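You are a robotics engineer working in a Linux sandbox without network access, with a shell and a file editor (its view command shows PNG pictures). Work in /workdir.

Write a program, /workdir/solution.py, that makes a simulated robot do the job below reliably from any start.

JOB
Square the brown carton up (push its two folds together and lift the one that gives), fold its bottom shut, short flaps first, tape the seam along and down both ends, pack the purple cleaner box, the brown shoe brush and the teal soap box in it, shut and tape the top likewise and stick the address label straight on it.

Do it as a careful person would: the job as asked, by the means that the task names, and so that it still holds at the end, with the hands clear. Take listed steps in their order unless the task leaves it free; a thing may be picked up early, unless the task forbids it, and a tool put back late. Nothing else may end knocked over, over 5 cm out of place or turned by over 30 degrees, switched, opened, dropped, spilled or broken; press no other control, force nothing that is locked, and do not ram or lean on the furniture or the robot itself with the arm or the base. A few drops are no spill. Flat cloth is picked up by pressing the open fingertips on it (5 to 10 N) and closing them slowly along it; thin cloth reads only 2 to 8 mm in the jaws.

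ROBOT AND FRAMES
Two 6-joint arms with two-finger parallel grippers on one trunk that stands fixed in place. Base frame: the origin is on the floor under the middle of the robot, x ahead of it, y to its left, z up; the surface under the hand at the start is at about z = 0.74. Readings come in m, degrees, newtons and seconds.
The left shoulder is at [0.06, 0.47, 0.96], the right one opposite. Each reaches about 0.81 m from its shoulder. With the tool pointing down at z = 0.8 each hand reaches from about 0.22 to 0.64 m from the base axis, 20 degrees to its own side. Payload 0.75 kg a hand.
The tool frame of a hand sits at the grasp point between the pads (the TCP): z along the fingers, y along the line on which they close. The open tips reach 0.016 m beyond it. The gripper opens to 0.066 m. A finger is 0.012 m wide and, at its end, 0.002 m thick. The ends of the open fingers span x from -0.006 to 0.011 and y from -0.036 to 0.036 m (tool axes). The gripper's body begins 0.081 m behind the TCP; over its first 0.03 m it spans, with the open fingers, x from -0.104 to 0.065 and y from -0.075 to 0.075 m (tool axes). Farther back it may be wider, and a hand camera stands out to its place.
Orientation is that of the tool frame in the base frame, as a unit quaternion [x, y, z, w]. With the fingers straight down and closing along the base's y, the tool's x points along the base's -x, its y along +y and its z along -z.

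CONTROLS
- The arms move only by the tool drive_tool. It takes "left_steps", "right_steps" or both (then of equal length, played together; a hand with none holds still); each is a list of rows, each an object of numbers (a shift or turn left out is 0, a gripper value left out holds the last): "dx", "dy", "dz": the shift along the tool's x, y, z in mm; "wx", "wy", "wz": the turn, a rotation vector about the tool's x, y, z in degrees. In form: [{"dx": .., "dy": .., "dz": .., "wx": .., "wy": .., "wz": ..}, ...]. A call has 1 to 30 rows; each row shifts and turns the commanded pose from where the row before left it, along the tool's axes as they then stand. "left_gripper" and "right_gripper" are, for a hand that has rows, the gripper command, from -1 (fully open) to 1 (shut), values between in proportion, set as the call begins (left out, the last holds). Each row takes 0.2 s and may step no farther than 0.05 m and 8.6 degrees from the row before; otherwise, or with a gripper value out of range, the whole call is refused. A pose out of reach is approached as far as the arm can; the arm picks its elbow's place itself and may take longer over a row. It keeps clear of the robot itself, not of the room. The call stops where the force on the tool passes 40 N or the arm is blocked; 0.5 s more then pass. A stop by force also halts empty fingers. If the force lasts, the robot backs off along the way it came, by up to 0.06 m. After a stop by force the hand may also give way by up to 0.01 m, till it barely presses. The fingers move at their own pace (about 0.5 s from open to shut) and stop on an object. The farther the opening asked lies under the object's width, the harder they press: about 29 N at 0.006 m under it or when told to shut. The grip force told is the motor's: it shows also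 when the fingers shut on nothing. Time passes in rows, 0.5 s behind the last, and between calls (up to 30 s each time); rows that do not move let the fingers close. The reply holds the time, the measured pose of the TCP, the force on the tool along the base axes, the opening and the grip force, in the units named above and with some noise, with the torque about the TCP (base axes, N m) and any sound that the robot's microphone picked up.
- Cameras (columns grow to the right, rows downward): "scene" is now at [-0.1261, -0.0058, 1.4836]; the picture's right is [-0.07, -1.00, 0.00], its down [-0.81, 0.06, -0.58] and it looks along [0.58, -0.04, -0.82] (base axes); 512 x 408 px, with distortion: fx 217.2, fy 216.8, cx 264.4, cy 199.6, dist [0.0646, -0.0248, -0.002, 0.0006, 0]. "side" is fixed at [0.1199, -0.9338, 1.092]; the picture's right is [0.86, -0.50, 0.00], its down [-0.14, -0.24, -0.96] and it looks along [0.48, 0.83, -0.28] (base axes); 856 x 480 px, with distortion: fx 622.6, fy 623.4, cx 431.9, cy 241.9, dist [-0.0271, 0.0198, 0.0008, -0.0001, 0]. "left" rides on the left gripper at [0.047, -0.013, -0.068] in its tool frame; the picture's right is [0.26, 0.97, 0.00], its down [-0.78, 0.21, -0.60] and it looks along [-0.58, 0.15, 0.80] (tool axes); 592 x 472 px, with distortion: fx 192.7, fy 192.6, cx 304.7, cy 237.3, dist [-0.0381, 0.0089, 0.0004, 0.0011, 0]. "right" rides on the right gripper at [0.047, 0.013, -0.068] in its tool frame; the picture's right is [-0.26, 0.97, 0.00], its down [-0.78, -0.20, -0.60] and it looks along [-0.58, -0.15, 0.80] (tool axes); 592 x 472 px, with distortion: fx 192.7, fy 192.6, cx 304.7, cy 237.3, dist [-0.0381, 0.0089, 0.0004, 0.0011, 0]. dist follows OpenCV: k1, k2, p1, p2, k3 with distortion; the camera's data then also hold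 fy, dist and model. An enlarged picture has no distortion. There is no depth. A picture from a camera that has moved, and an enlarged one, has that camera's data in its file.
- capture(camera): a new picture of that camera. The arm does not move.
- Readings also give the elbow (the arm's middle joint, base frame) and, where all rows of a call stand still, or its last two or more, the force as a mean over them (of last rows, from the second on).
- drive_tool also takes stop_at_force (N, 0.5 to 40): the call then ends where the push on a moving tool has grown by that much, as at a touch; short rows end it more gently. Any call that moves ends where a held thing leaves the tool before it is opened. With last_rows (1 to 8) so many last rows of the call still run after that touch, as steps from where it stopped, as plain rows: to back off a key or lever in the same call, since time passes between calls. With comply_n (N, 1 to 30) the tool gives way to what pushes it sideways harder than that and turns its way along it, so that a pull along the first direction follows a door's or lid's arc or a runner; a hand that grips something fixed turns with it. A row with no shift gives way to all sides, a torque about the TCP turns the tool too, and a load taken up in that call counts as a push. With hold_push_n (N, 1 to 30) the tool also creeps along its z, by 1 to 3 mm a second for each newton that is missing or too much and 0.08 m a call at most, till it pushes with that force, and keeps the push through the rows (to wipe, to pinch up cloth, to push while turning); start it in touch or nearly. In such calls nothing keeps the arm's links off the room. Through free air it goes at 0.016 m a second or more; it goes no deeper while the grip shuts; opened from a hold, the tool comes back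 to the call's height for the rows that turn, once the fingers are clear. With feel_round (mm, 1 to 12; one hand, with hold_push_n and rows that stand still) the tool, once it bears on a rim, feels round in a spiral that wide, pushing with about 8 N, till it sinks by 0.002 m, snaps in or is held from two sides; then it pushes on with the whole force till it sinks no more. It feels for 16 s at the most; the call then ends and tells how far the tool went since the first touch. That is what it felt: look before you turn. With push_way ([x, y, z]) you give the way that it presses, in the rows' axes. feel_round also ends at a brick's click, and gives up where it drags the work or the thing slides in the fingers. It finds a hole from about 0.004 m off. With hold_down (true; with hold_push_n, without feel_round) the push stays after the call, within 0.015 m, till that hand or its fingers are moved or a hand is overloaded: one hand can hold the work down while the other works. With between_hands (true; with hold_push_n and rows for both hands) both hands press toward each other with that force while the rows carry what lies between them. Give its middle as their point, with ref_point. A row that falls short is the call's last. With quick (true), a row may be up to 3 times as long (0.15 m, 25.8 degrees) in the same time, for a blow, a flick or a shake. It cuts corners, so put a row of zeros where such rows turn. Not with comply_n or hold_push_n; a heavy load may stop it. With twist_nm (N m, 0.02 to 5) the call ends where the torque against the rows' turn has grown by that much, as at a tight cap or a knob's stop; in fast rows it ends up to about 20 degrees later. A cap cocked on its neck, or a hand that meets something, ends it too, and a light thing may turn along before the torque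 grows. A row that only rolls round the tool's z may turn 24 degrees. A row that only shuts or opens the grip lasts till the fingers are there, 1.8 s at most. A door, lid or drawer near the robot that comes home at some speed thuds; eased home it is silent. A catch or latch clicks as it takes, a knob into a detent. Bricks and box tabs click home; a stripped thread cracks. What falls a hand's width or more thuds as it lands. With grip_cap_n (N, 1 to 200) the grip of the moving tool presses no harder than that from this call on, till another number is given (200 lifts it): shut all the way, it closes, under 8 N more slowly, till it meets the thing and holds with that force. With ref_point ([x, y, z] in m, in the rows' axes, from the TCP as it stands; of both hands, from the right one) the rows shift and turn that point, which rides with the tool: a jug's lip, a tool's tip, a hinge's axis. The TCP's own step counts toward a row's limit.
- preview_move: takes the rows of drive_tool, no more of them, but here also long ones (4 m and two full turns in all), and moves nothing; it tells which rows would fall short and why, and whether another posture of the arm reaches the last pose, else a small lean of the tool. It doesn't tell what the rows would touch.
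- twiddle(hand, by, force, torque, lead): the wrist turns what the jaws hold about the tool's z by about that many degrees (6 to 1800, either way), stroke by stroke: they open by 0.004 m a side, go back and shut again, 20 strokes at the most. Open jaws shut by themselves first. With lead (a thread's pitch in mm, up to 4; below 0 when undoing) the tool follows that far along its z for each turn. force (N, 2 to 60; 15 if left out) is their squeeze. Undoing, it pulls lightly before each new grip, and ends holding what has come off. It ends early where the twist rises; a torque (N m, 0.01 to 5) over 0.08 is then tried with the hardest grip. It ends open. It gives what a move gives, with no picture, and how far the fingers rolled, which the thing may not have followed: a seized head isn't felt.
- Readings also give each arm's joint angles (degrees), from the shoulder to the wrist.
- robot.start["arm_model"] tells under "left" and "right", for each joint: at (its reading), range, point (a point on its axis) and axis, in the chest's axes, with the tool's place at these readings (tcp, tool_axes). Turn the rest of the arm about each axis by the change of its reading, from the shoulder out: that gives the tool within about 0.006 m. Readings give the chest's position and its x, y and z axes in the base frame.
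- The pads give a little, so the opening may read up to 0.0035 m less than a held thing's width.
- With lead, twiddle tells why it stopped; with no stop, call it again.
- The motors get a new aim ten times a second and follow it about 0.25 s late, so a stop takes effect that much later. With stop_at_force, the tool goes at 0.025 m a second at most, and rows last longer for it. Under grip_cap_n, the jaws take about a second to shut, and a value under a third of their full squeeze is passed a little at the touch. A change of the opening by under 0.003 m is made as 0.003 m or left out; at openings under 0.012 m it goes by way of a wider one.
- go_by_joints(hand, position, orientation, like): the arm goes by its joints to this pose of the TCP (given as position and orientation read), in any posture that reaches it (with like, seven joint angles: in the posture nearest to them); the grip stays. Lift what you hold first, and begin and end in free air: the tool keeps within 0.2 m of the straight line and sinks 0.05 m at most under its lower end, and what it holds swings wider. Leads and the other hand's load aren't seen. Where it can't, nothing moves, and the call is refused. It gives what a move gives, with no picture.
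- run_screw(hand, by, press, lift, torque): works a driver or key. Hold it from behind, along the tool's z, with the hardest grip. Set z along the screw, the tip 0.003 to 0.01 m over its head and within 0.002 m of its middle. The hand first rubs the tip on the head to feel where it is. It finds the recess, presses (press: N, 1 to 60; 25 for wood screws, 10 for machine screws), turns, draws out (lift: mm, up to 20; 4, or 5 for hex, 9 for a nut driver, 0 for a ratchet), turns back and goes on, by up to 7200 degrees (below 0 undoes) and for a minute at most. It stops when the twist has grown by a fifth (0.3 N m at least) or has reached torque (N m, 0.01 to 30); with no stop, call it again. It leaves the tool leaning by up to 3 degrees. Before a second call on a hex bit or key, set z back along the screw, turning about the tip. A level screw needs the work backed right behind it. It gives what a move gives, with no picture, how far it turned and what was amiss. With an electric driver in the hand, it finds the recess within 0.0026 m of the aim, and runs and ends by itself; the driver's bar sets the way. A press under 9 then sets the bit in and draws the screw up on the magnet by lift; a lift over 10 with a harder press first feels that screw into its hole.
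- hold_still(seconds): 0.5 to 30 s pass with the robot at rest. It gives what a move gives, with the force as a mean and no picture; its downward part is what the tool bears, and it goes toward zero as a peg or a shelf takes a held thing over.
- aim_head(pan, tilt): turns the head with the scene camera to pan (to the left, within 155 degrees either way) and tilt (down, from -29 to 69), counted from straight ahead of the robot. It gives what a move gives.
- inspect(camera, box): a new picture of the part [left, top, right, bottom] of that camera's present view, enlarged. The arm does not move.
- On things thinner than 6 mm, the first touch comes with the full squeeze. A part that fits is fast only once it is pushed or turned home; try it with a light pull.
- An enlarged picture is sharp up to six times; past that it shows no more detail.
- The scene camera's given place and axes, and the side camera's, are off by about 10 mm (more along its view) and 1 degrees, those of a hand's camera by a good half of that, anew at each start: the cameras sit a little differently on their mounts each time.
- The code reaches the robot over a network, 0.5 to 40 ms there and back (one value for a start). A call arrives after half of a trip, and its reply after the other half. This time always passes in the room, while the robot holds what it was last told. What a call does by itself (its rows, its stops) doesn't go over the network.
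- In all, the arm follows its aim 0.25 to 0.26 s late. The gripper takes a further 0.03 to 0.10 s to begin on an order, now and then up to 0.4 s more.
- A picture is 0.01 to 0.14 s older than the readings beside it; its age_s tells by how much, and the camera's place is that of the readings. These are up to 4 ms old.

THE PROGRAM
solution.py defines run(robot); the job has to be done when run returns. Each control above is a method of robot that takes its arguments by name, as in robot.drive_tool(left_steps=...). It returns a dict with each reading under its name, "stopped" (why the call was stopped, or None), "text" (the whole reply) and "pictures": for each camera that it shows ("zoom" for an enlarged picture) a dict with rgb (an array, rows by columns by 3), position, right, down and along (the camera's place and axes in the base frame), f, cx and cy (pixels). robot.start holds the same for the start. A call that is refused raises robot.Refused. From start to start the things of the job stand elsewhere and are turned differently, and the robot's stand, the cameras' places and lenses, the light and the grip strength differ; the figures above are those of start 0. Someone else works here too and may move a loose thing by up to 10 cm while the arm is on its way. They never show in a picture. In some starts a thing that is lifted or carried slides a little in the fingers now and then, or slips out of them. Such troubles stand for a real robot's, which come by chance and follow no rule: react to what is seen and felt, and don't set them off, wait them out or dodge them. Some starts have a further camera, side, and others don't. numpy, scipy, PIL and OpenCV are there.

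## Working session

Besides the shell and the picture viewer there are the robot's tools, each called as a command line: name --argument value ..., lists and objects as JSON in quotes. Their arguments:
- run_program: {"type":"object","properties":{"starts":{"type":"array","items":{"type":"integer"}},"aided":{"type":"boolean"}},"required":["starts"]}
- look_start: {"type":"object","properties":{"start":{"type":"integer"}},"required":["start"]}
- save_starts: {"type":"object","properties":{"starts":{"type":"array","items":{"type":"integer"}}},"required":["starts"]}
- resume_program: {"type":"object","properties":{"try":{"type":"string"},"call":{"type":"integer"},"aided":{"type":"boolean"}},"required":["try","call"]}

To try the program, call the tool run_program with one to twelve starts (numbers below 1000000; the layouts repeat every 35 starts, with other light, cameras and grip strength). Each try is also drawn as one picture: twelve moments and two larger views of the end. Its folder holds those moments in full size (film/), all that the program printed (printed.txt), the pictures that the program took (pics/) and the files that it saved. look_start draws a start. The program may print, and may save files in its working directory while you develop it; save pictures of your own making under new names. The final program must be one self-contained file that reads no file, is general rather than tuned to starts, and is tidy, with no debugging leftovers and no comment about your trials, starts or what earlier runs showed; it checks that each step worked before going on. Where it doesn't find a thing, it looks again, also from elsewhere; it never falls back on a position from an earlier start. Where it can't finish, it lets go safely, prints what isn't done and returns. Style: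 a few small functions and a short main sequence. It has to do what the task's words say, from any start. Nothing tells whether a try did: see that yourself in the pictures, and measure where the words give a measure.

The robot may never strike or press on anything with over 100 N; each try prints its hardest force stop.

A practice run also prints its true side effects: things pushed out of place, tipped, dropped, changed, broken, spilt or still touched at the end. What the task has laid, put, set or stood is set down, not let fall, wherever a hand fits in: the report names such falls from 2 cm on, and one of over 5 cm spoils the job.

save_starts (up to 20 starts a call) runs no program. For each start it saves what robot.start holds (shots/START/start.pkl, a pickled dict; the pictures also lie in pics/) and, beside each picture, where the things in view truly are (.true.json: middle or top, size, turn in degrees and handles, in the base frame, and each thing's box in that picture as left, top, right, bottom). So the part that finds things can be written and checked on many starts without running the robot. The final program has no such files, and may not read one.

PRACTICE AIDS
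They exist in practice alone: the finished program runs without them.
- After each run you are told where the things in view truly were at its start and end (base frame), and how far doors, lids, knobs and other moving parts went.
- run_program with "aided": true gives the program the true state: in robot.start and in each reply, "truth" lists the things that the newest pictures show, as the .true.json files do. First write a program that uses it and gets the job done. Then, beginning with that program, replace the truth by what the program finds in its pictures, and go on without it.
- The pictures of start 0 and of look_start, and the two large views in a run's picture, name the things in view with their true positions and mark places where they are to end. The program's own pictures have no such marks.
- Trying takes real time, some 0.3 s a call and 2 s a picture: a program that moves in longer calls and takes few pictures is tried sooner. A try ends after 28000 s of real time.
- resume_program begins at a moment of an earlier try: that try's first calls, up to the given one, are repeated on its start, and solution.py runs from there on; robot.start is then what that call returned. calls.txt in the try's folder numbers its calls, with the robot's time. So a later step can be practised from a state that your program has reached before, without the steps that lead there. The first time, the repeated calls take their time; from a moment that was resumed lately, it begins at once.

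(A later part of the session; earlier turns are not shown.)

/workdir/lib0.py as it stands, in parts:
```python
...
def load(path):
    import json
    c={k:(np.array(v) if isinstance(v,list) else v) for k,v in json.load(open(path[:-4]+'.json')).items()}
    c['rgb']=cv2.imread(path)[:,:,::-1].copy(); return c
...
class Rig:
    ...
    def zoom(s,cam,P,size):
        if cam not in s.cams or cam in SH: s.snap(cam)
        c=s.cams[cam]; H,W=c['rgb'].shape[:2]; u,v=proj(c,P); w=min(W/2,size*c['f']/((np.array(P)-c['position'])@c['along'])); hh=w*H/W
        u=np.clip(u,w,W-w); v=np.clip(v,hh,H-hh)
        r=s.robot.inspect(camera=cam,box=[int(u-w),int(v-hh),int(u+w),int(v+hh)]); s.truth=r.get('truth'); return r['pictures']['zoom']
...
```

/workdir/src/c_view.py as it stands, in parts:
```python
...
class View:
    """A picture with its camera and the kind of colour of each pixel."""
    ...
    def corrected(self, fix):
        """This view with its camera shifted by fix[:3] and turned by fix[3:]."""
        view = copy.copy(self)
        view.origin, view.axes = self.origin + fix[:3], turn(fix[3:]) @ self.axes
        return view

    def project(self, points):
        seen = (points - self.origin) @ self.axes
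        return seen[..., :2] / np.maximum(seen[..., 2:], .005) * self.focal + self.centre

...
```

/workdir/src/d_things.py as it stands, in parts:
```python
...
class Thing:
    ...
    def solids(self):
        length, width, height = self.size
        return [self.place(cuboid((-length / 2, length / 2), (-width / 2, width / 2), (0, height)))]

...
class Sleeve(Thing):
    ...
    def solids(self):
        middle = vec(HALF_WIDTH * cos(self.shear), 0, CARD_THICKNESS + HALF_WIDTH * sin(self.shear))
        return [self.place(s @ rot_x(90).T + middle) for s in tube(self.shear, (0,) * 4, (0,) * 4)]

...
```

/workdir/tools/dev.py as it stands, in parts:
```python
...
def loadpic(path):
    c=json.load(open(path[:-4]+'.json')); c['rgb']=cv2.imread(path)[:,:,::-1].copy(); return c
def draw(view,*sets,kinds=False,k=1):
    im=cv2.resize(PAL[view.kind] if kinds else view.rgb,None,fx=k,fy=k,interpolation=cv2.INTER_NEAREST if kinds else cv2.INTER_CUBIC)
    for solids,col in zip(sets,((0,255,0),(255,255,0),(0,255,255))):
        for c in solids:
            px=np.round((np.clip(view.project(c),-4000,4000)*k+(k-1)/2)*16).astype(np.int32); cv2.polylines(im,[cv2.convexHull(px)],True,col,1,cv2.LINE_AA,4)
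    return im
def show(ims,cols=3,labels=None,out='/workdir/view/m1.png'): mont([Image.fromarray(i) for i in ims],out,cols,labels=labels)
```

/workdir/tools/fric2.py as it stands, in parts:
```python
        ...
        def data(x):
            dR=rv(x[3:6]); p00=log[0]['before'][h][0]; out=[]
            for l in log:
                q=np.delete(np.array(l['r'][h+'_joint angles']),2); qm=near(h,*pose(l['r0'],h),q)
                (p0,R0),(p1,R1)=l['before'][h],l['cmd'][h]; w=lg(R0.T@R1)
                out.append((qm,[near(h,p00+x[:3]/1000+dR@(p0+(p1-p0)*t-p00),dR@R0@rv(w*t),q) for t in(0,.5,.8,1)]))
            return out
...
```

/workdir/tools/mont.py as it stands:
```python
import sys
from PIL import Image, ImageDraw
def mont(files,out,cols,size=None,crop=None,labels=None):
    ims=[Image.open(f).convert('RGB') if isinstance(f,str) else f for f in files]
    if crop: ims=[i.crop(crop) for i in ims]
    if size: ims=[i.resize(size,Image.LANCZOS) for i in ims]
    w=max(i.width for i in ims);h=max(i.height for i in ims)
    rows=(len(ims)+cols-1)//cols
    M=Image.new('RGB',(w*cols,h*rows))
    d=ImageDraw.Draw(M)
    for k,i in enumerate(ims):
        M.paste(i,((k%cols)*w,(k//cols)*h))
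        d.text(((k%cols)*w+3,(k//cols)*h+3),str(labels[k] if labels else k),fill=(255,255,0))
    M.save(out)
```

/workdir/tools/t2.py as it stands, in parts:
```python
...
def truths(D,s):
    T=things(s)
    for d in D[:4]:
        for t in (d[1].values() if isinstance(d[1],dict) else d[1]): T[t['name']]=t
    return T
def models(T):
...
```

```bash
cd /workdir && cat exp5.py exp6.py exp7.py exp8.py exp9.py
```

```text
from exp4 import *
from exp_gun import ROLLER,inhand
def gunR(gam,t):
    a=-(UP*cosd(gam)+t*sind(gam)); c=np.cross(UP,t); return np.column_stack([a,np.cross(c,a),c])
def gripR(beta): return frame(A(sind(beta),0,-cosd(beta)),y=A(0,-1,0))
def inhand(g):
    t={t['name']:t for t in g.truth}['red tape gun']; p,R=g.at('right')
    c=R.T@(A(*t['centre'])-p); d=unit(c-R.T@(A(*t['handles'][0])-p))
    cc=unit(np.cross(d,A(0,-1,0))); Gt=np.column_stack([d,np.cross(cc,d),cc])@Rz(-math.degrees(math.atan2(.0176,.093)))
    return c+Gt@ROLLER,Gt
def gunrep(g,tag=''):
    g.snap('right'); ih=inhand(g); p,R=g.at('right'); G=R@ih[1]
    print('   ',tag,'roller',p+R@ih[0],'a',G[:,0],'c',G[:,2],'| in tool',ih[0],'beta %.1f skew %.1f'%(math.degrees(math.atan2(ih[1][2,0],ih[1][0,0])),math.degrees(math.asin(ih[1][1,0]))))
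    for t in g.truth:
        if 'tape' in t['name'] and t['name']!='red tape gun': print(t)
    return ih
def getgun(g,c,yaw,a=-.05):
    G=Rz(yaw); p=A(*c)+G@A(a,-.0176,-.002); R=G@gripR(0)
    g.go(right=(g.goal['right'][0]+A(0,-.1,.03),None))
    g.swing(right=(p+UP*.14,R),rg=gap(.055)); g.go(right=(p+UP*.04,R),settle=1); g.go(right=(p,R),mm=15,settle=1); g.go(rg=1,wait=3); g.show('grip'); gunrep(g)
    g.go(right=[(p+UP*.19*sind(b)+G[:,0]*.19*(1-cosd(b)),R) for b in(15,30,45)]+[(p+UP*.22+G[:,0]*.05,R)],mm=20); gunrep(g,'lifted')
def holdat(P,G,ih): R=G@ih[1].T; return (P-R@ih[0],R)
def straddle(c,yaw,top,at=-.02,tilt=45):
    u,w=axes(yaw); return tip(A(c[0],c[1],top)+u*at,frame(u*sind(tilt)-UP*cosd(tilt),y=w))
if __name__=='__main__':
    c=A(.374,-.087,.911); u,w=axes(-23.7)
    Gt=gripR(41).T; ih=(Gt@(ROLLER-A(-.05,-.0176,0)),Gt)
    for P,gam in((c+.16*u+UP*.05,0),(c+.126*u-UP*.06,0),(c+.126*u+UP*.012,0),(c+UP*.012,30),(c-.126*u+UP*.012,55),(c-.126*u-UP*.06,55),(c-.126*u-UP*.06,15)):
        print(gam,[ik('right',*holdat(P,gunR(gam,-u),ih),f) for f in(0,1)])
    print(ik('left',*straddle(c,-23.7,.911)),ik('left',*straddle(c,-23.7,.98)))
    G=Rz(-7); p=A(.424,-.369,.769)+G@A(-.05,-.0176,-.004); R=G@gripR(41)
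    print([ik('right',p+UP*z,R,1) for z in(0,.16)])
def steady(c,yaw,top,at,tilt=40):
    u,w=axes(yaw); return tip(A(c[0],c[1],top)+u*at,frame(-w*sind(tilt)-UP*cosd(tilt),x=w))
def steady(c,yaw,top,at,tilt=45,az=-80):
    u,w=axes(yaw); d=axes(az)[0]; return tip(A(c[0],c[1],top)+u*at,frame(d*sind(tilt)-UP*cosd(tilt),x=-d))
from exp5 import *
def putgun(g,c,yaw,ih):
    G=Rz(yaw); P=A(*c)+G@ROLLER; p,R=holdat(P,G,ih)
    g.swing(right=(p+UP*.16,R)); g.go(right=(p+UP*.03,R),settle=1); gunrep(g,'above'); g.go(right=(p-UP*.006,R),mm=5); gunrep(g,'down'); g.show()
    g.go(rg=gap(.055),wait=2); g.go(right=(p-R[:,2]*.12,R),mm=20); g.snap('right'); print([t for t in g.truth if t['name']=='red tape gun'])
def spit(c,yaw,phi,half,lean=24,v=.012):
    """both hands on the long walls; phi = turn of the box about its cross axis (0 bottom-up, 180 upright)"""
    u,w=axes(yaw); T=rv(w*phi); uu,n=T@u,T@UP; t=lean*cosd(phi)
    return {h:tip(c+s*w*half-n*v,frame(-s*w*cosd(t)-n*sind(t),x=n)) for h,s in(('left',1),('right',-1))}
if __name__=='__main__':
    for sg in(1,-1):
      for h in SH:
        q=None; print(sg,h)
        for k in np.linspace(0,1,7):
            P=spit(A(.39,-.099+.06*k,.861+.07*sind(180*k)-.07*k),-30+10*k,sg*180*k,.079)[h]
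            q=[ik(h,*P,f) for f in(0,1)] if q is None else [near(h,*P,x) for x in q]; print(np.round(q[0]),np.round(q[1]))
def spit(c,yaw,phi,half,lean=24,v=.008,off=15):
    u,w=axes(yaw); n=rv(-w*(phi-off))@UP; m=rv(-w*phi)@UP; t=np.interp(phi,[0,90,180],[lean,0,-lean])
    return {h:tip(c+s*w*half-m*v,frame(-s*w*cosd(t)-n*sind(t),x=n)) for h,s in(('left',1),('right',-1))}
def flip(g,c,yaw,to,yaw2,pre=.012):
    half=.079+.003
    g.swing(**spit(c+UP*.1,yaw,0,half+.03),lg_=-1,rg=-1); g.go(**spit(c,yaw,0,half+.02),settle=1); where(g,'pre')
    g.go(**spit(c,yaw,0,half-pre),mm=5); g.show('squeezed'); where(g,'squeezed')
    end=A(*to,Z+.048); L=[]
    for k in np.linspace(0,1,13):
        m=min(1,k*2.5); p=c+(end-c)*m; p[2]=Z+np.interp(k,[0,.15,.35,.55,.8,1],[.145,.185,.185,.16,.15,.09])
        L.append(spit(p,yaw+(yaw2-yaw)*m,180*k,half-pre))
    for i,j in((0,1),(1,5),(5,9),(9,13)): g.go(**path(L[i:j]),mm=20); g.show(j); where(g,j)
    g.go(**spit(end+UP*.012,yaw2,180,half-pre),mm=15); g.go(**spit(end-UP*.002,yaw2,180,half-pre),mm=4); g.show('down'); where(g,'down')
    g.go(**path([spit(end,yaw2,180,half+.02),spit(end+UP*.14,yaw2,180,half+.05)]),mm=20); where(g,'free')
def flip2(g,c,yaw,to,yaw2,F=12):
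    half=.079+.003; kw=dict(between_hands=True,hold_push_n=F)
    g.go(**spit(c,yaw,0,half),mm=8); g.show('touch')
    g.go(**spit(c,yaw,0,half),wait=10,**kw); g.show('squeezed'); print(g.r['text']); where(g,'squeezed')
    end=A(*to,Z+.048); L=[]
    for k in np.linspace(0,1,13):
        m=min(1,k*2.5); p=c+(end-c)*m; p[2]=Z+np.interp(k,[0,.15,.35,.55,.8,1],[.145,.185,.185,.16,.15,.09])
        L.append(spit(p,yaw+(yaw2-yaw)*m,180*k,half))
    for i,j in((0,1),(1,5),(5,9),(9,13)):
        g.go(**path(L[i:j]),mm=20,**kw); g.show(j); cc,M,th=where(g,j)
        if cc[2]<.868 and j<6: return
    g.go(**spit(end+UP*.012,yaw2,180,half),mm=15,**kw); g.go(**spit(end-UP*.002,yaw2,180,half),mm=4,**kw); g.show('down'); where(g,'down')
    g.go(**path([spit(end,yaw2,180,half+.04),spit(end+UP*.14,yaw2,180,half+.06)]),mm=20); where(g,'free')
def spit(c,yaw,phi,half,lean=11,v=.012,off=15):
    u,w=axes(yaw); n=rv(-w*(phi-off))@UP; m=rv(-w*phi)@UP; t=lean*n[2]
    return {h:tip(c+s*w*half-m*v,frame(-s*w*cosd(t)-n*sind(t),x=n)) for h,s in(('left',1),('right',-1))}
def flip(g,c,yaw,to,yaw2,pre=.014):
    half=.080
    g.swing(**spit(c+UP*.1,yaw,0,half+.03),lg_=-1,rg=-1); g.go(**spit(c,yaw,0,half+.02),settle=1); where(g,'pre')
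    g.go(**spit(c,yaw,0,half-pre),mm=6); g.show('squeezed'); where(g,'squeezed')
    end=A(*to,Z+.048); L=[]
    for k in np.linspace(0,1,13):
        m=min(1,k*2.5); p=c+(end-c)*m; p[2]=Z+np.interp(k,[0,.15,.35,.55,.8,1],[.145,.185,.185,.16,.15,.09])
        L.append(spit(p,yaw+(yaw2-yaw)*m,180*k,half-pre))
    for i,j in((0,1),(1,5),(5,9),(9,13)): g.go(**path(L[i:j]),mm=20); g.show(j); where(g,j)
    g.go(**spit(end+UP*.012,yaw2,180,half-pre),mm=15); g.go(**spit(end-UP*.002,yaw2,180,half-pre),mm=4); g.show('down'); where(g,'down')
    g.go(**path([spit(end,yaw2,180,half+.02),spit(end+UP*.14,yaw2,180,half+.05)]),mm=20); where(g,'free')
from exp6 import *
def upright(g,tag=''):
    c,M,th=where(g,tag,A(.38,0,.82),.3); y=math.degrees(math.atan2(M[1,0],M[0,0])); return c,(y+90)%180-90
def spread(c,yaw,ang,up=0,inn=0):
    u,w=axes(yaw); P={}
    for h,s in(('left',1),('right',-1)):
        H,inw=hinge(c,yaw,s,False,Z+.093); p,R=onflap(H,inw,ang,.05,20,inw,np.interp(ang,[-50,0],[-.006,-.028])); P[h]=(p+UP*up+inw*inn-s*u*.02,R)
    return P
def splay(g,to=-95):
    c,yaw=upright(g,'start')
    g.swing(**spread(c,yaw,0,.06,.008),lg_=1,rg=1); g.go(**spread(c,yaw,0,0,.008),settle=1); upright(g,'pre')
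    g.go(**path([spread(c,yaw,a) for a in np.linspace(0,to,8)]),mm=15); g.show(); upright(g,'out')
    g.r=g.robot.hold_still(seconds=3); g.go(**path([spread(c,yaw,-60),spread(c,yaw,-50,.1)])); upright(g,'off')
    g.go(right=(A(.35,-.28,1.0),None))
def pack(g,name,at,sx,shift,lean):
    T=truth(g); t=T[name]; c,yaw=upright(g,name); u,w=axes(yaw)
    a=axes((t['yaw']+90)%180-90)[0]; top=Z+t['size'][2]; p=A(*t['centre'][:2],max(top-.006,Z+.022))-a*shift; R=frame(-UP,x=-a*sx); op=gap(t['size'][1]+.016)
    g.swing(left=(p+UP*.12,R),lg_=op); g.go(left=(p+UP*.04,R),settle=1); g.go(left=(p,R),mm=15,settle=1); g.go(lg_=1,wait=3); g.show('grip')
    g.go(left=(p+UP*.19,R)); R2=rv(-u*lean)@frame(-UP,x=-u*sx); q=A(*c[:2],p[2]+.011+.02*sind(lean))+u*(at[0]-shift)+w*at[1]; e=q-u*(at[0]-shift+sx*.022)
    g.swing(left=(e+UP*.17,R2)); g.go(left=(e+UP*.05,R2),settle=1,mm=25); upright(g,'in'); g.go(left=(q+UP*.03,R2),mm=10); g.go(left=(q,R2),mm=5,settle=1); g.show('down'); upright(g,'down'); print(g.T.get(name))
    g.go(lg_=gap(t['size'][1]+.006),wait=2); g.go(left=[(q-R2[:,2]*.05,R2),(q-R2[:,2]*.17,R2)],mm=25); upright(g,'out'); print(g.T.get(name))
def within(h,p,R,lim=.585):
    for i in range(30):
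        d=p-R[:,2]*.2-SH[h]
        if np.linalg.norm(d)<=lim: break
        R=rv(unit(np.cross(R[:,2],d))*1.5)@R
    return p,R
ZS=Z+.089
def topshorts(c,yaw,a,up=0,out=0):
    u,w=axes(yaw); off=np.interp(a,[60,115],[.005,-.002])
    P={'left':onflap(*hinge(c,yaw,-1,True,ZS),a,.052,np.interp(a,[0,90],[35,28]),w,off,lean=20),'right':onflap(*hinge(c,yaw,1,True,ZS),a,.052,0,-w,off+np.interp(a,[0,60],[.008,0]),lean=20)}
    return {h:(p+UP*up+s*u*out,R) for (h,(p,R)),s in zip(P.items(),(-1,1))}
def both(c,yaw,dz,tilt=28,lean=12):
    u,w=axes(yaw); R=rv(u*lean)@frame(u*sind(tilt)-UP*cosd(tilt),x=-w); j=R[:,1]*np.sign(R[:,1]@u)
    return tip(A(c[0],c[1],ZS+.002+dz)+u*.055-w*.025-j*.033,R)
def fold_top(g):
    c,yaw=upright(g,'start'); S=lambda a,**k:topshorts(c,yaw,a,**k)
    g.swing(**S(-15,up=.06,out=.02),lg_=1,rg=1); g.go(**S(-15),settle=1); upright(g,'pre')
    g.go(**path([S(a) for a in np.linspace(0,115,7)]),mm=15); g.show('in'); upright(g,'in'); g.r=g.robot.hold_still(seconds=6)
    g.go(**path([S(90),S(80,up=.05)]),mm=30); c,yaw=upright(g,'off'); u,w=axes(yaw)
    L=lambda a,**k:longs(c,yaw,ZS+.004,(a,a),**k)
    g.swing(left=L(-55,r=.17)['left']); g.swing(right=both(c,yaw,.07),rg=-1); g.go(left=L(-72,r=.11)['left'],right=both(c,yaw,.04),settle=1); upright(g,'pre')
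    g.go(right=both(c,yaw,-.006),mm=8); g.show(); upright(g,'wedged')
    g.go(left=[L(a)['left'] for a in(-60,-40,-20,0)],mm=20); upright(g,'0')
    g.go(left=[L(a)['left'] for a in(20,40,55)],mm=12); g.show(); upright(g,'55')
    p,R=both(c,yaw,0); g.go(right=[(p-R[:,2]*.06-w*.01,R),(p-R[:,2]*.13-w*.05,R)],mm=25); upright(g,'out')
    g.swing(right=L(-45,r=.17)['right'],rg=1); g.go(right=L(-72,r=.11)['right'])
    g.go(right=[L(a)['right'] for a in(-60,-40,-20,0,20,40,55)],mm=20); upright(g,'both')
    g.go(**path([L(75),L(90),L(108)]),mm=10); g.r=g.robot.hold_still(seconds=8); g.show(); upright(g,'held')
    g.go(**path([L(70),L(30,r=.09)])); upright(g,'off')
from exp7 import *
def gunnow(g):
    g.snap('right'); return inhand(g)
def tape(g,top,find):
    c,yaw=find(g,'start'); u,w=axes(yaw); c[2]=top; ih=gunrep(g)
    H=lambda a,z,gam:holdat(c+u*a+UP*z,gunR(gam,-u),ih)
    S=lambda at,z,side=0:within('left',*steady(c+w*side,yaw,top+z,at))
    def see(t):
        i=gunnow(g); p,R=g.at('right'); r=p+R@i[0]-c; G=R@i[1]
        print('  ',t,g.r['time_s'],g.r['right_gripper_width'],'roller u %.3f w %.3f z %.3f gam %.0f beta %.0f skew %.1f'%(r@u,r@w,r[2],math.degrees(math.atan2(G[:,0]@u,-G[2,0])),math.degrees(math.atan2(i[1][2,0],i[1][0,0])),math.degrees(math.asin(i[1][1,0]))),i[0]); return i
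    g.go(left=(A(.35,.25,1.0),None)); g.swing(right=H(.045,.12,0)); ih=see('above'); g.go(right=H(.045,.075,0),settle=1)
    g.go(right=H(.045,-.01,0),mm=8); see('shut'); g.go(right=H(-.005,-.01,0),mm=8); see('tack'); g.go(right=H(0,.15,0),mm=25); ih=see('cut')
    c,yaw=find(g,'tacked'); u,w=axes(yaw); c[2]=top
    g.go(right=[H(.165,.08,-8),H(.155,-.04,-8)],settle=1)
    g.swing(left=S(-.05,.05),lg_=-1); g.go(left=S(-.05,-.02),mm=8)
    g.go(right=H(.091,-.04,-8),mm=6); see('wall')
    g.go(right=H(.091,-.008,-8),mm=6); see('rim')
    g.go(right=[H(.116,.002,-6),H(.116,.026,-3),H(.098,.026,0),H(.098,-.008,0),H(.07,-.008,0)],mm=5); see('top')
    g.go(left=[S(-.05,.02),S(-.05,.06,.12)])
    g.go(right=H(-.1,-.008,0),mm=8); see('end')
    g.swing(right=H(-.105,.02,65)); ih=see('leant')
    g.go(left=[S(.02,.06,.1),S(.02,.05)]); g.go(left=S(.02,-.022),mm=8)
    g.go(right=[H(-.135,.016,68),H(-.14,-.01,68)],mm=8); see('over')
    g.go(right=H(-.098,-.006,70),mm=6); see('deep')
    g.go(right=H(-.098,-.015,70),mm=6); see('down')
    g.go(right=[H(-.15,-.015,70)],mm=12); g.go(left=[S(.02,.04),S(.02,.07,.15)]); see('off')
    g.swing(right=H(-.2,.06,30)); g.go(right=H(-.2,.13,20),mm=20); return see('away')
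def cradle(c,yaw,rim,ang,s=1,r=.04,off=.005,at=0,t=38):
    u,w=axes(yaw); H,inw=hinge(c,yaw,s,False,rim); p,R=onflap(H,inw,ang,r,t,-u,off)
    return p-.033*(inw*cosd(t)+UP*sind(t))+u*at,R
def tape(g,top,find):
    c,yaw=find(g,'start'); u,w=axes(yaw); c[2]=top; ih=gunrep(g)
    H=lambda a,z,gam,s=0:holdat(c+u*a+UP*z+w*s,gunR(gam,-u),ih)
    def see(t):
        i=gunnow(g); p,R=g.at('right'); r=p+R@i[0]-c; G=R@i[1]
        print('  ',t,g.r['time_s'],g.r['right_gripper_width'],'roller u %.3f w %.3f z %.3f gam %.0f beta %.0f skew %.1f'%(r@u,r@w,r[2],math.degrees(math.atan2(G[:,0]@u,-G[2,0])),math.degrees(math.atan2(i[1][2,0],i[1][0,0])),math.degrees(math.asin(i[1][1,0]))),i[0]); return i
    g.swing(right=H(.045,.12,0,-.015)); ih=see('above'); g.go(right=H(.045,.075,0,-.015),settle=1)
    g.go(right=H(.045,-.01,0,-.012),mm=8); see('shut'); g.go(right=H(-.005,-.01,0),mm=8); see('tack'); g.go(right=H(0,.15,0),mm=25); ih=see('cut')
    c,yaw=find(g,'tacked'); u,w=axes(yaw); c[2]=top
    g.go(right=[H(.165,.08,-8),H(.155,-.035,-8)],settle=1)
    g.go(right=H(.093,-.035,-8),mm=6); see('wall')
    g.go(right=H(.093,-.008,-8),mm=6); see('rim'); find(g)
    g.go(right=[H(.116,.002,-6),H(.116,.026,-3),H(.098,.026,0),H(.098,-.008,0),H(.07,-.008,0)],mm=6); see('top')
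    g.go(right=H(-.1,-.008,0),mm=8); see('end'); g.go(right=H(-.1,.035,0),mm=15)
    g.swing(right=H(-.115,.035,68)); ih=see('leant'); c,yaw=find(g); u,w=axes(yaw); c[2]=top
    g.go(right=[H(-.14,.02,68),H(-.14,-.01,68)],mm=8); see('over')
    g.go(right=H(-.098,-.006,70),mm=6); see('deep'); find(g)
    g.go(right=[H(-.15,-.006,70)],mm=12); see('off')
    g.swing(right=H(-.2,.06,30)); g.go(right=H(-.2,.13,20),mm=20); return see('away')
from exp8 import *
def lab(g,tag,P=None):
    g.show(tag); g.zoom('scene',g.at('left')[0] if P is None else P,.12); print('     ',[t for t in g.truth if t['name']=='address label'])
def pinchR(az,a,s=1):
    d=axes(az)[0]; return frame(d*cosd(a)-UP*sind(a),y=s*UP)
if __name__=='__main__':
    for az in(-4,-45):
      for s in(1,-1):
        print(az,s,[ik('left',*tip(A(.565,.177,.815),pinchR(az,20,s)),f) for f in(0,1)],[ik('left',*tip(A(.32,-.03,.84),pinchR(az-18,30,s)),f) for f in(0,1)])
```

```bash
cd /workdir && cat tools/dev.py tools/t5.py; sed -n 1,60p tools/t2.py; cat tools/v.py; cat tools/layouts.py | head -40
```

```text
"""loads the parts of the program into one namespace"""
import glob,sys,pickle,json,numpy as np,cv2
np.set_printoptions(precision=3,suppress=True,linewidth=200)
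sys.path.insert(0,'/workdir/tools')
for _f in sorted(glob.glob('/workdir/src/[a-y]_*.py')): exec(compile(open(_f).read(),_f,'exec'))
from mont import mont
from PIL import Image
PAL=np.array([(90,130,200),(235,235,235),(20,20,20),(190,160,110),(255,140,0),(255,0,0),(160,0,200),(0,200,160),(110,50,20)],np.uint8)
def loadpic(path):
    c=json.load(open(path[:-4]+'.json')); c['rgb']=cv2.imread(path)[:,:,::-1].copy(); return c
def draw(view,*sets,kinds=False,k=1):
    im=cv2.resize(PAL[view.kind] if kinds else view.rgb,None,fx=k,fy=k,interpolation=cv2.INTER_NEAREST if kinds else cv2.INTER_CUBIC)
    for solids,col in zip(sets,((0,255,0),(255,255,0),(0,255,255))):
        for c in solids:
            px=np.round((np.clip(view.project(c),-4000,4000)*k+(k-1)/2)*16).astype(np.int32); cv2.polylines(im,[cv2.convexHull(px)],True,col,1,cv2.LINE_AA,4)
    return im
def show(ims,cols=3,labels=None,out='/workdir/view/m1.png'): mont([Image.fromarray(i) for i in ims],out,cols,labels=labels)
from dev import *
from t2 import truths,models
import time
FIX=pickle.load(open('fix.pkl','rb')); ims=[]
for s in (14,20,29,34):
    D=pickle.load(open(f'/workdir/runs/069_start{s}/data.pkl','rb')); o=models(truths(D,s)); P=[loadpic(f) for f in sorted(glob.glob(f'/workdir/runs/069_start{s}/pics/*zoom.png'))[:3]]
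    V=[View(p).corrected(FIX[s]) for p in P]
    for k,g,i in(('purple',CLEANER,1),('teal',SOAP,0),('wood',BRUSH,0),('label',Label(.55,.1,0),0),('gun',Gun(.45,-.45,0),2),('card',Sleeve(.45,-.15,-90),1)):
        t0=time.time(); t=searched(V[i],g,.35); T=o[k]; print(s,k,'err mm',np.round((t.at()-T.at())[:2]*1000,1),'yaw %.1f'%wrap(t.yaw-T.yaw,180),'agree %.2f'%agreement(V[i],t),'%.1fs'%(time.time()-t0))
    ims+=[draw(v,kinds=True) for v in V[1:]]
show(ims,4)
from dev import *
from layouts import things
def truths(D,s):
    T=things(s)
    for d in D[:4]:
        for t in (d[1].values() if isinstance(d[1],dict) else d[1]): T[t['name']]=t
    return T
def models(T):
    o={}
    if 'brown carton' in T: t=T['brown carton']; o['card']=Sleeve(*t['centre'][:2],t['yaw'])
    else:
        a,b=vec(*T['brown carton front bottom flap']['centre']),vec(*T['brown carton front top flap']['centre']); c=(a+b)/2; o['card']=Sleeve(c[0],c[1],0)
    a,b=vec(*T['brown carton left wall']['centre']),vec(*T['brown carton back wall']['centre']); o['card']=replace(o['card'],yaw=math.degrees(math.atan2(*(b-a)[1::-1])))
    for k,n in(('purple','purple cleaner box'),('teal','teal soap box'),('wood','brown shoe brush')): t=T[n]; o[k]=Thing(*t['centre'][:2],t['yaw'],tuple(t['size']))
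    t=T['address label']; o['label']=Label(*t['centre'][:2],t['yaw']+90)
    t=T['red tape gun']; o['gun']=Gun(*t['centre'][:2],t['yaw']); return o
if __name__=='__main__':
  ims=[]; FIX={}
  for s in (14,20,29,34):
    D=pickle.load(open(f'/workdir/runs/069_start{s}/data.pkl','rb')); o=models(truths(D,s)); P=[loadpic(f) for f in sorted(glob.glob(f'/workdir/runs/069_start{s}/pics/*zoom.png'))[:3]]
    white=white_of(P[1]['rgb']); V=[View(p,white) for p in P]; base=[(v.origin,v.axes) for v in V]
    S={k:t.solids() for k,t in o.items()}; S['gun']=S['gun'][1:2]
    K={'card':([CARD],[MAT,PALE]),'purple':([PURPLE],[MAT,CARD]),'teal':([TEAL],[MAT,CARD]),'label':([PALE],[DARK,MAT]),'gun':([TAPE,RED,WOOD],[MAT,PALE])}
    W=[{k:v.votes(*K[k]) for k in K} for v in V]
    def sc(x):
        t=0
        for v,b,w in zip(V,base,W):
            # turn about the table so that the steps are independent
            R=turn(x[3:]); C=vec(.45,-.15,.76); v.origin=C+R@(b[0]-C)+x[:3]; v.axes=R@b[1]
            t+=sum(v.score(w[k],S[k]) for k in K)
        return t
    x,b=climb(sc,np.zeros(6),[.008]*3+[1]*3,6); sc(x); FIX[s]=np.r_[V[0].origin-base[0][0],x[3:]]; print(s,FIX[s],b)
    if s in(20,34): ims+=[draw(v,*[sum((t.solids() for t in o.values()),[])]) for v in V[1:]]+[draw(V[1],kinds=True)]
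  pickle.dump(FIX,open('fix.pkl','wb')); show(ims,3)
"""v.py RUN [kind] [idx list] [cols] [scale] -> view/m1.png"""
import sys,glob; sys.path.insert(0,'/workdir/tools')
from mont import mont
from PIL import Image
run=sorted(glob.glob("/workdir/runs/*"))[-1] if sys.argv[1]=="last" else sorted(glob.glob(f"/workdir/runs/{int(sys.argv[1]):03d}_*"))[0] if sys.argv[1].isdigit() else sys.argv[1]
kind=sys.argv[2] if len(sys.argv)>2 else 'zoom'
f=sorted(glob.glob(f'{run}/film/*.png')) if kind=='film' else sorted(glob.glob(f'{run}/pics/*{kind}.png')) if not kind.startswith('/') else sorted(glob.glob(f'{run}{kind}'))
idx=eval(sys.argv[3]) if len(sys.argv)>3 and sys.argv[3]!='-' else range(len(f))
f=[f[i] for i in idx if -len(f)<=i<len(f)]
cols=int(sys.argv[4]) if len(sys.argv)>4 else 3
sc=float(sys.argv[5]) if len(sys.argv)>5 else .7
ims=[Image.open(x).convert('RGB') for x in f]; ims=[i.resize((int(i.width*sc),int(i.height*sc)),Image.LANCZOS) for i in ims]
mont(ims,'/workdir/view/m1.png',cols,labels=[x.split('/')[-1][:-4] for x in f]); print(len(f),run)
import json,glob,sys,math,numpy as np,cv2
def things(s):
    T={}
    for f in glob.glob(f'/workdir/shots/{s}/pics/*.true.json'):
        for t in json.load(open(f))['things']: T[t['name']]=t
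    return T
def rect(c,yaw,a0,a1,b0,b1):
    a=np.array([math.cos(math.radians(yaw)),math.sin(math.radians(yaw))]); b=np.array([-a[1],a[0]])
    return np.array([c[:2]+a*x+b*y for x,y in((a0,b0),(a1,b0),(a1,b1),(a0,b1))])
if __name__=='__main__':
    S=240; W,H=int(1.1*S),int(.62*S); out=np.full((H*7,W*5,3),255,np.uint8)
    for s in range(35):
        im=np.full((H,W,3),255,np.uint8); T=things(s)
        px=lambda P:np.int32(np.stack([(.35-P[...,1])*S,(.8-P[...,0])*S],-1))
        for y in(-.47,0): cv2.line(im,px(np.array([.18,y])),px(np.array([.8,y])),(225,225,225))
        for x in(.3,.5): cv2.line(im,px(np.array([x,.35])),px(np.array([x,-.75])),(225,225,225))
        col={'purple cleaner box':(160,40,140),'brown shoe brush':(20,50,100),'teal soap box':(150,150,0),'label feeder':(60,60,60),'address label':(220,220,220)}
        for n,t in T.items():
            if 'moves' in t or 'centre' not in t: continue
            c=np.array(t['centre']); a,b=t['size'][0]/2,t['size'][1]/2
            if n=='brown carton': cv2.fillPoly(im,[px(rect(c,t['yaw'],-.11,.26,-.121,.121))],(120,170,215))
            elif n=='red tape gun':
                for r in((-.1535,-.025,-.029,-.006),(-.02,.087,-.044,.0625),(.08,.1535,-.0625,-.02)): cv2.fillPoly(im,[px(rect(c,t['yaw'],*r))],(40,40,220))
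            elif n in col: cv2.fillPoly(im,[px(rect(c,t['yaw'],-a,a,-b,b))],col[n])
            else: cv2.polylines(im,[px(rect(c,t['yaw'],-a,a,-b,b))],True,(0,150,0))
        cv2.putText(im,str(s),(2,14),0,.5,(0,0,0)); cv2.rectangle(im,(0,0),(W-1,H-1),(0,0,0))
        out[s//5*H:s//5*H+H,s%5*W:s%5*W+W]=im
    cv2.imwrite('/workdir/view/m1.png',out)
```

```bash
cd /workdir/tools && python layouts.py && cat ../runs/015*/solution.py ../exp1.py | head -70
```

```text
import sys
sys.path.insert(0,'/workdir')
from exp1 import *
@guard
def run(robot):
    g=Rig(robot); T=truth(g)
    park(g,T['purple cleaner box'],(.305,.355),0)
    park(g,T['brown shoe brush'],(.45,.35),0)
    park(g,T['teal soap box'],(.56,.35),0)
    g.go(left=(A(.33,.25,.92),DOWN),right=(A(.40,-.2,.92),DOWN))
    T=truth(g); g.state()
    for n in('purple cleaner box','brown shoe brush','teal soap box'): print(T[n]['centre'],T[n]['yaw'])
    c,yaw=carton(T); u=Rz(yaw)@A(1,0,0)
    R=Rx(15)@DOWN
    p=c+u*.12; p[2]=.752
    g.go(right=[tip(p+UP*.05,R),tip(p-UP*.025,R)],mm=20,rg=-1); g.show('press')
    g.go(right=tip(p-UP*.025+A(-.12,0,0),R),mm=15); g.show('drag')
    g.go(right=tip(p+UP*.1+A(-.12,0,0),R)); T=truth(g); g.state()
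    g.zoom('scene',A(.4,0,.75),.4)
from lib0 import *
Z=.74
def truth(g,cam='scene'):
    g.snap(cam); return {t['name']:t for t in g.truth}
def down(yaw_jaw): return Rz(yaw_jaw-90)@DOWN
def best(g,h,p,Rs):
    q0=g.q(h); return max(Rs,key=lambda R:(margin(near(h,p,R,q0))>3,-np.linalg.norm(lg(g.cmd[h][1].T@R))))
def gap(w): return float(np.clip(1-2*w/.066,-1,1))
def reach(g,n=2,**W):
    for i in range(n):
        m={h:g.at(h) for h in W}
        if all(np.linalg.norm(m[h][0]-W[h][0])<.002 for h in W): break
        g.go(**{h:(g.cmd[h][0]+W[h][0]-m[h][0],W[h][1]@m[h][1].T@g.cmd[h][1]) for h in W})
def park(g,t,xy,yaw):
    c=A(*t['centre']); p=A(c[0],c[1],.764); R=best(g,'left',p,[down(t['yaw']+90),down(t['yaw']-90)])
    g.go(left=[(p+UP*.09,R),(p+UP*.05,R)],lg_=gap(t['size'][1]+.018)); reach(g,left=(p+UP*.05,R))
    g.go(left=(g.cmd['left'][0]-UP*.05,None),mm=20); reach(g,left=(p,R)); g.show('at')
    g.go(lg_=1,wait=3); g.show('grip')
    R2=best(g,'left',A(*xy,.764),[Rz(yaw-t['yaw'])@R,Rz(yaw+180-t['yaw'])@R])
    g.go(left=[(p+UP*.09,R),(A(*xy,.85),R2),(A(*xy,.78),R2)]); reach(g,left=(A(*xy,.764),R2)); g.show('put')
    g.go(lg_=gap(t['size'][1]+.018),wait=2); g.go(left=(A(*xy,.86),R2))
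def carton(T):
    t=T['brown carton']; return A(*t['centre']),t['yaw']
def look(g,tag,P=A(.38,0,.8),size=.3):
    g.show(tag); g.zoom('scene',P,size); return g.state()
def square(g,c,yaw,top=125):
    u=Rz(yaw)@A(1,0,0); v=np.cross(UP,u); o=A(c[0],c[1],Z)
    def L(t,a,h):
        z=u*math.sin(math.radians(t))-UP*math.cos(math.radians(t)); return tip(o+u*a+UP*h,frame(z,y=v))
    def Rr(t,a,h,w=.036):
        z=-u*math.sin(math.radians(t))-UP*math.cos(math.radians(t)); R=frame(z,x=-v)
        return tip(o+u*a+UP*h+R[:,1]*w/2,R)
    def C(th,pre=.012):
        t=np.interp(th,[0,50],[22,45]); s=.036*math.tan(math.radians(t))*min(1,th/30); r=.15-pre
        return Rr(t,.11+r*math.cos(math.radians(th))-s*math.sin(math.radians(t)),.003+r*math.sin(math.radians(th))-s*math.cos(math.radians(t)))
    g.go(left=L(25,-.125,.04),right=Rr(22,.275,.04),lg_=-1,rg=gap(.036))
    g.go(left=L(25,-.125,.003),right=Rr(22,.275,.003),mm=20); reach(g,left=L(25,-.125,.003),right=Rr(22,.275,.003))
    bl=g.cmd['left'][0]-L(25,-.125,.003)[0]; br=g.cmd['right'][0]-Rr(22,.275,.003)[0]; print(bl,br)
    B=lambda w,b:(w[0]+b,w[1])
    look(g,'ready')
    g.go(left=B(L(25,-.107,.003),bl),right=B(C(0),br),mm=6); look(g,'push')
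    g.go(right=[C(t) for t in(6,12,20,30)],mm=10); look(g,'30')
    g.go(right=[C(t) for t in(40,50,60)],left=L(40,-.107,.005),mm=15); look(g,'60')
    g.go(right=[C(t) for t in(70,80,90)],left=[L(48,-.107,.01),L(55,-.107,.02),L(62,-.107,.03)],mm=15); look(g,'90')
    g.go(right=[C(t) for t in(100,)],left=L(62,-.115,.03),mm=15); look(g,'100')
    g.go(left=L(62,-.2,.05))
    g.go(right=[C(t) for t in np.linspace(108,top,3)],mm=15); look(g,'top')
    p,R=g.cmd['right']
    g.go(right=[(p+UP*.04+u*.04,R),(p+UP*.08+u*.15,R)],mm=15); look(g,'off')
    g.r=g.robot.hold_still(seconds=5); look(g,'later')
```

View /workdir/start0/pics/000_scene.png

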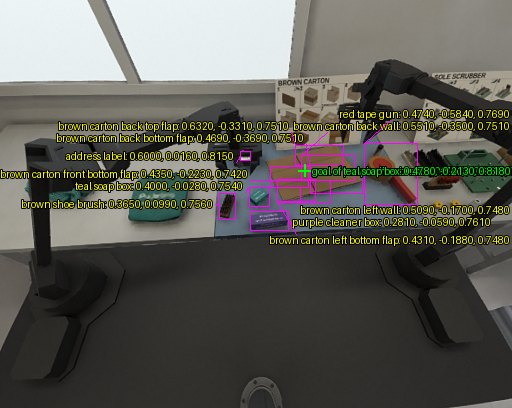

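View /workdir/view/m1.png

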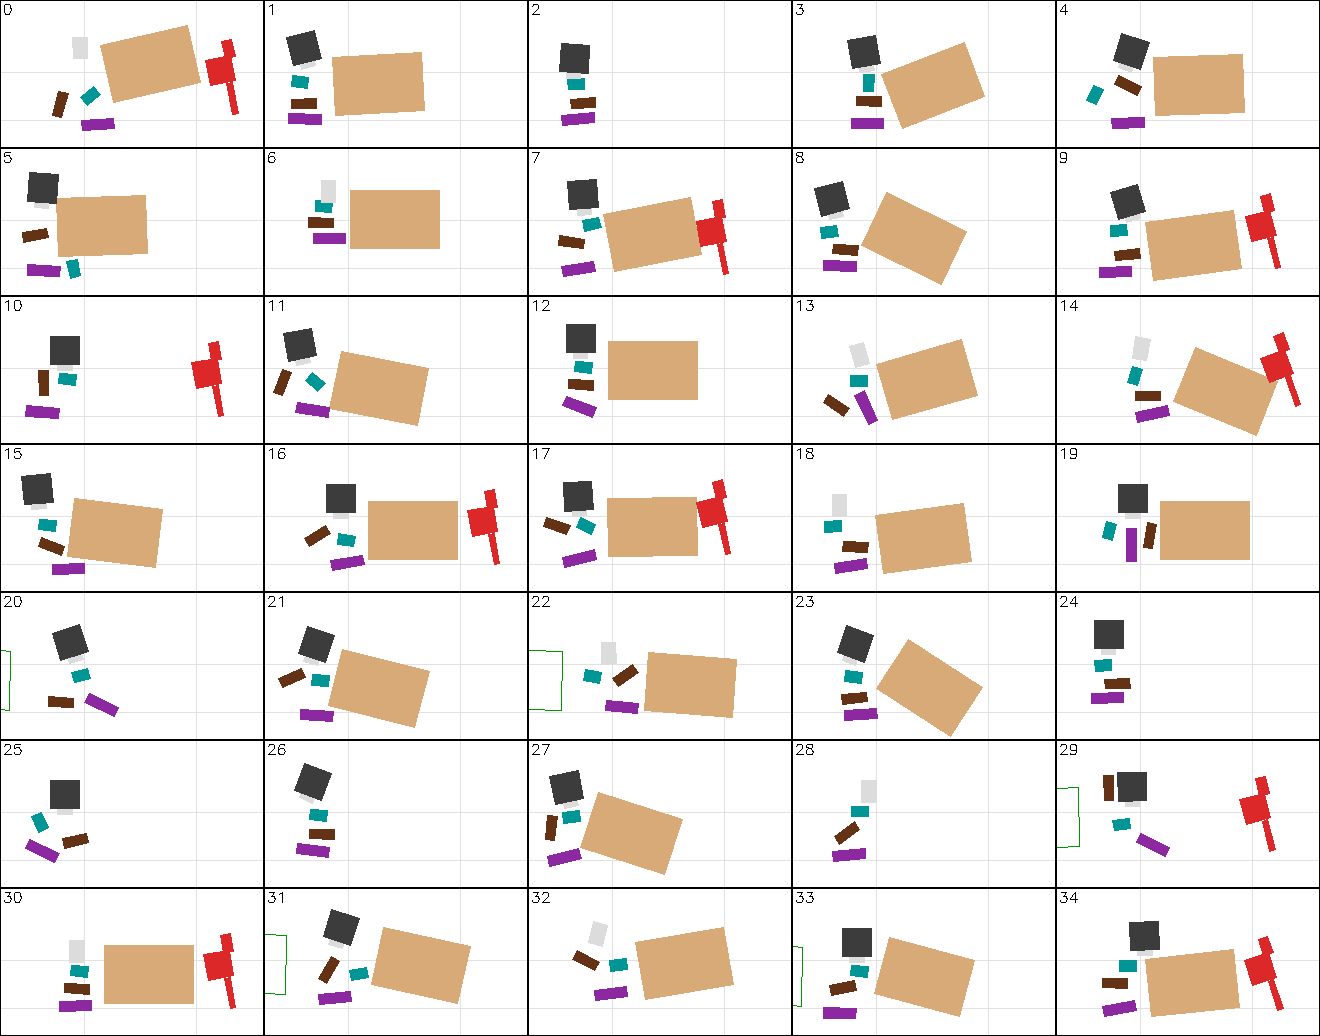

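```bash
cd /workdir && for r in 026 033 037 038 039 058 066 067 068; do echo "== $r"; cat runs/${r}_*/solution.py | grep -v "^import\|^sys\|^from\|@guard" | cut -c1-260; done
```

```text
== 026
def run(robot):
    g=Rig(robot); g.watch=[]
    u=Rz(-97)@A(1,0,0); v=np.cross(UP,u); o=A(.383,.002,Z)
    def W(s,t,a,h,w):
        R=frame(-s*u*sind(t)-UP*cosd(t),x=-v); return tip(o+u*a+UP*h+s*R[:,1]*w,R)
    def C(th,r=.146): return W(1,35,.11+r*cosd(th),.004+r*sind(th),.033)
    g.go(left=(A(.4,.33,.92),None))
    g.go(right=[C(132),C(140)],mm=15); where(g,'bent')
    g.r=robot.hold_still(seconds=12); where(g,'held')
    g.go(right=[C(128,.16),C(115,.17),C(100,.175),C(85,.18),C(70,.185)],mm=25); c,M,th=where(g,'off')
    roll(g,c,M[:,0],.121,(.38,0)); where(g,'rolled')
== 033
def run(robot):
    g=Rig(robot); c,M,th=where(g,'start')
    standup(g,c,-100,(.34,0),-90)
== 037
def run(robot):
    g=Rig(robot); fold_shorts(g,Z+.163); turn2(g,(.38,-.08),-22); fold_longs(g,Z+.163)
== 038
def run(robot):
    g=Rig(robot); fold_shorts(g,Z+.163); turn2(g,(.38,-.08),-22); fold_longs(g,Z+.163)
== 039
def run(robot):
    g=Rig(robot); c,yaw=standing(g,'start'); u,w=axes(yaw); c[2]=.911
    getgun(g,(.424,-.369,.769),-7); g.zoom('scene',g.at('right')[0],.3); ih=gunrep(g)
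    g.swing(right=holdat(c+u*.13-w*.15+UP*.02,gunR(0,-u),ih)); ih=gunrep(g,'upright'); g.zoom('scene',c,.35); g.snap('side')
== 058
def run(robot):
    g=Rig(robot); c,yaw=standing(g,'start')
    flip(g,c,yaw,(.37,-.05),-16)
== 066
def run(robot):
    g=Rig(robot); L=A(.595,.175,.815); l,m=axes(-4); P=L-l*.034+m*.012; R=pinchR(-4-35,25)
    g.jump('left',A(.36,.12,.97),DOWN); g.jump('right',A(.40,-.3,1.0),DOWN)
    g.swing(left=tip(P-R[:,2]*.06+UP*.03,R),right=eye('right',L-l*.04,A(.50,.02,.87)),lg_=gap(.03)); g.go(left=tip(P-axes(-39)[0]*.035,R),settle=2); lab(g,'pre',P); g.zoom('right',P,.08); g.zoom('left',P,.08)
    g.go(left=tip(P,R),mm=8,settle=1); g.zoom('right',P,.08)
    g.go(lg_=1,wait=4); lab(g,'pinched',P); g.zoom('right',P,.08)
    g.go(left=tip(P-l*.03+UP*.01,R),mm=8); lab(g,'3cm',P); g.zoom('right',P,.1)
    g.go(left=tip(P-l*.08+UP*.03,R),mm=10); lab(g,'8cm',P); g.zoom('right',P-l*.04,.12); g.zoom('left',P-l*.05,.1)
== 067
def run(robot):
    g=Rig(robot); L=A(.595,.175,.815); l,m=axes(-4); P=L-l*.031; R=pinchR(-4,22)
    g.jump('left',A(.36,.12,.97),DOWN); g.jump('right',A(.40,-.3,1.0),DOWN)
    g.swing(left=tip(P-R[:,2]*.06+UP*.03,R),lg_=gap(.03)); g.go(left=tip(P-l*.035,R),settle=2); lab(g,'pre',P)
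    g.go(left=tip(P,R),mm=8,settle=1)
    g.go(lg_=1,wait=4); lab(g,'pinched',P)
    g.go(left=[tip(P-l*.03+UP*.01,R),tip(P-l*.07+UP*.06,R)],mm=10); lab(g,'off',P)
    T=A(.478,-.10,.753); R=pinchR(-4,45); Q=T-l*(.015+.016*cosd(45))+UP*.016*sind(45)
    g.swing(left=tip(Q+UP*.09+l*.03,R),right=eye('right',T,A(.46,-.27,.84))); g.go(left=tip(Q+UP*.065+l*.025,R),settle=1); lab(g,'above',T); g.zoom('right',T,.1)
    for k in (.04,.02,0):
        g.go(left=tip(Q+UP*k+l*(.06-np.sqrt(.06**2-k**2)),R),mm=6,settle=1); lab(g,k,T); g.zoom('right',T,.1)
    g.go(lg_=gap(.012),wait=3); lab(g,'open',T); g.zoom('right',T,.1)
    g.go(left=tip(Q-R[:,2]*.04,R),mm=8); lab(g,'back',T); g.zoom('right',T,.1)
== 068
def run(robot):
    g=Rig(robot); l,m=axes(-15)
    T=A(.478,.03,.753); R=pinchR(-15,45); Q=T-l*(.015+.016*cosd(45))+UP*.016*sind(45)
    g.swing(left=tip(Q+UP*.09+l*.03,R),right=eye('right',T,A(.46,-.13,.84))); g.go(left=tip(Q+UP*.065+l*.025,R),settle=1); lab(g,'above',T); g.zoom('right',T,.1)
    for k in (.04,.02,0):
        g.go(left=tip(Q+UP*k+l*(.06-np.sqrt(.06**2-k**2)),R),mm=6,settle=1); lab(g,k,T); g.zoom('right',T,.1)
    g.go(lg_=gap(.012),wait=3); lab(g,'open',T); g.zoom('right',T,.1)
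    g.go(left=tip(Q-R[:,2]*.04,R),mm=8); lab(g,'back',T); g.zoom('right',T,.1)
```

```bash
cd /workdir/tools && cat > t6.py <<'E'
from dev import *
from t2 import truths,models
FIX=pickle.load(open('fix.pkl','rb')); ims=[];ims2=[]
def crop(v,im,P,r,k):
    c=v.project(P)*k; x,y=int(c[0]),int(c[1]); im=np.pad(im,((r,r),(r,r),(0,0))); return im[y:y+2*r,x:x+2*r]
for s in (14,20,29,34):
    D=pickle.load(open(f'/workdir/runs/069_start{s}/data.pkl','rb')); o=models(truths(D,s)); P=[loadpic(f) for f in sorted(glob.glob(f'/workdir/runs/069_start{s}/pics/*zoom.png'))[:3]]
    V=[View(p).corrected(FIX[s]) for p in P]
    for k,i,z in(('wood',1,3),('gun',2,1.3)):
        t=o[k]; v=V[i]
        if k=='wood' and (v.project(t.at())<30).any(): v=V[0]
        (ims if k=='wood' else ims2).extend([crop(v,draw(v,t.solids(),k=z),t.at(),130,z),crop(v,draw(v,t.solids(),k=z,kinds=True),t.at(),130,z)])
show(ims+ims2,4)
E
python t6.py
```

```text
(no output)
```

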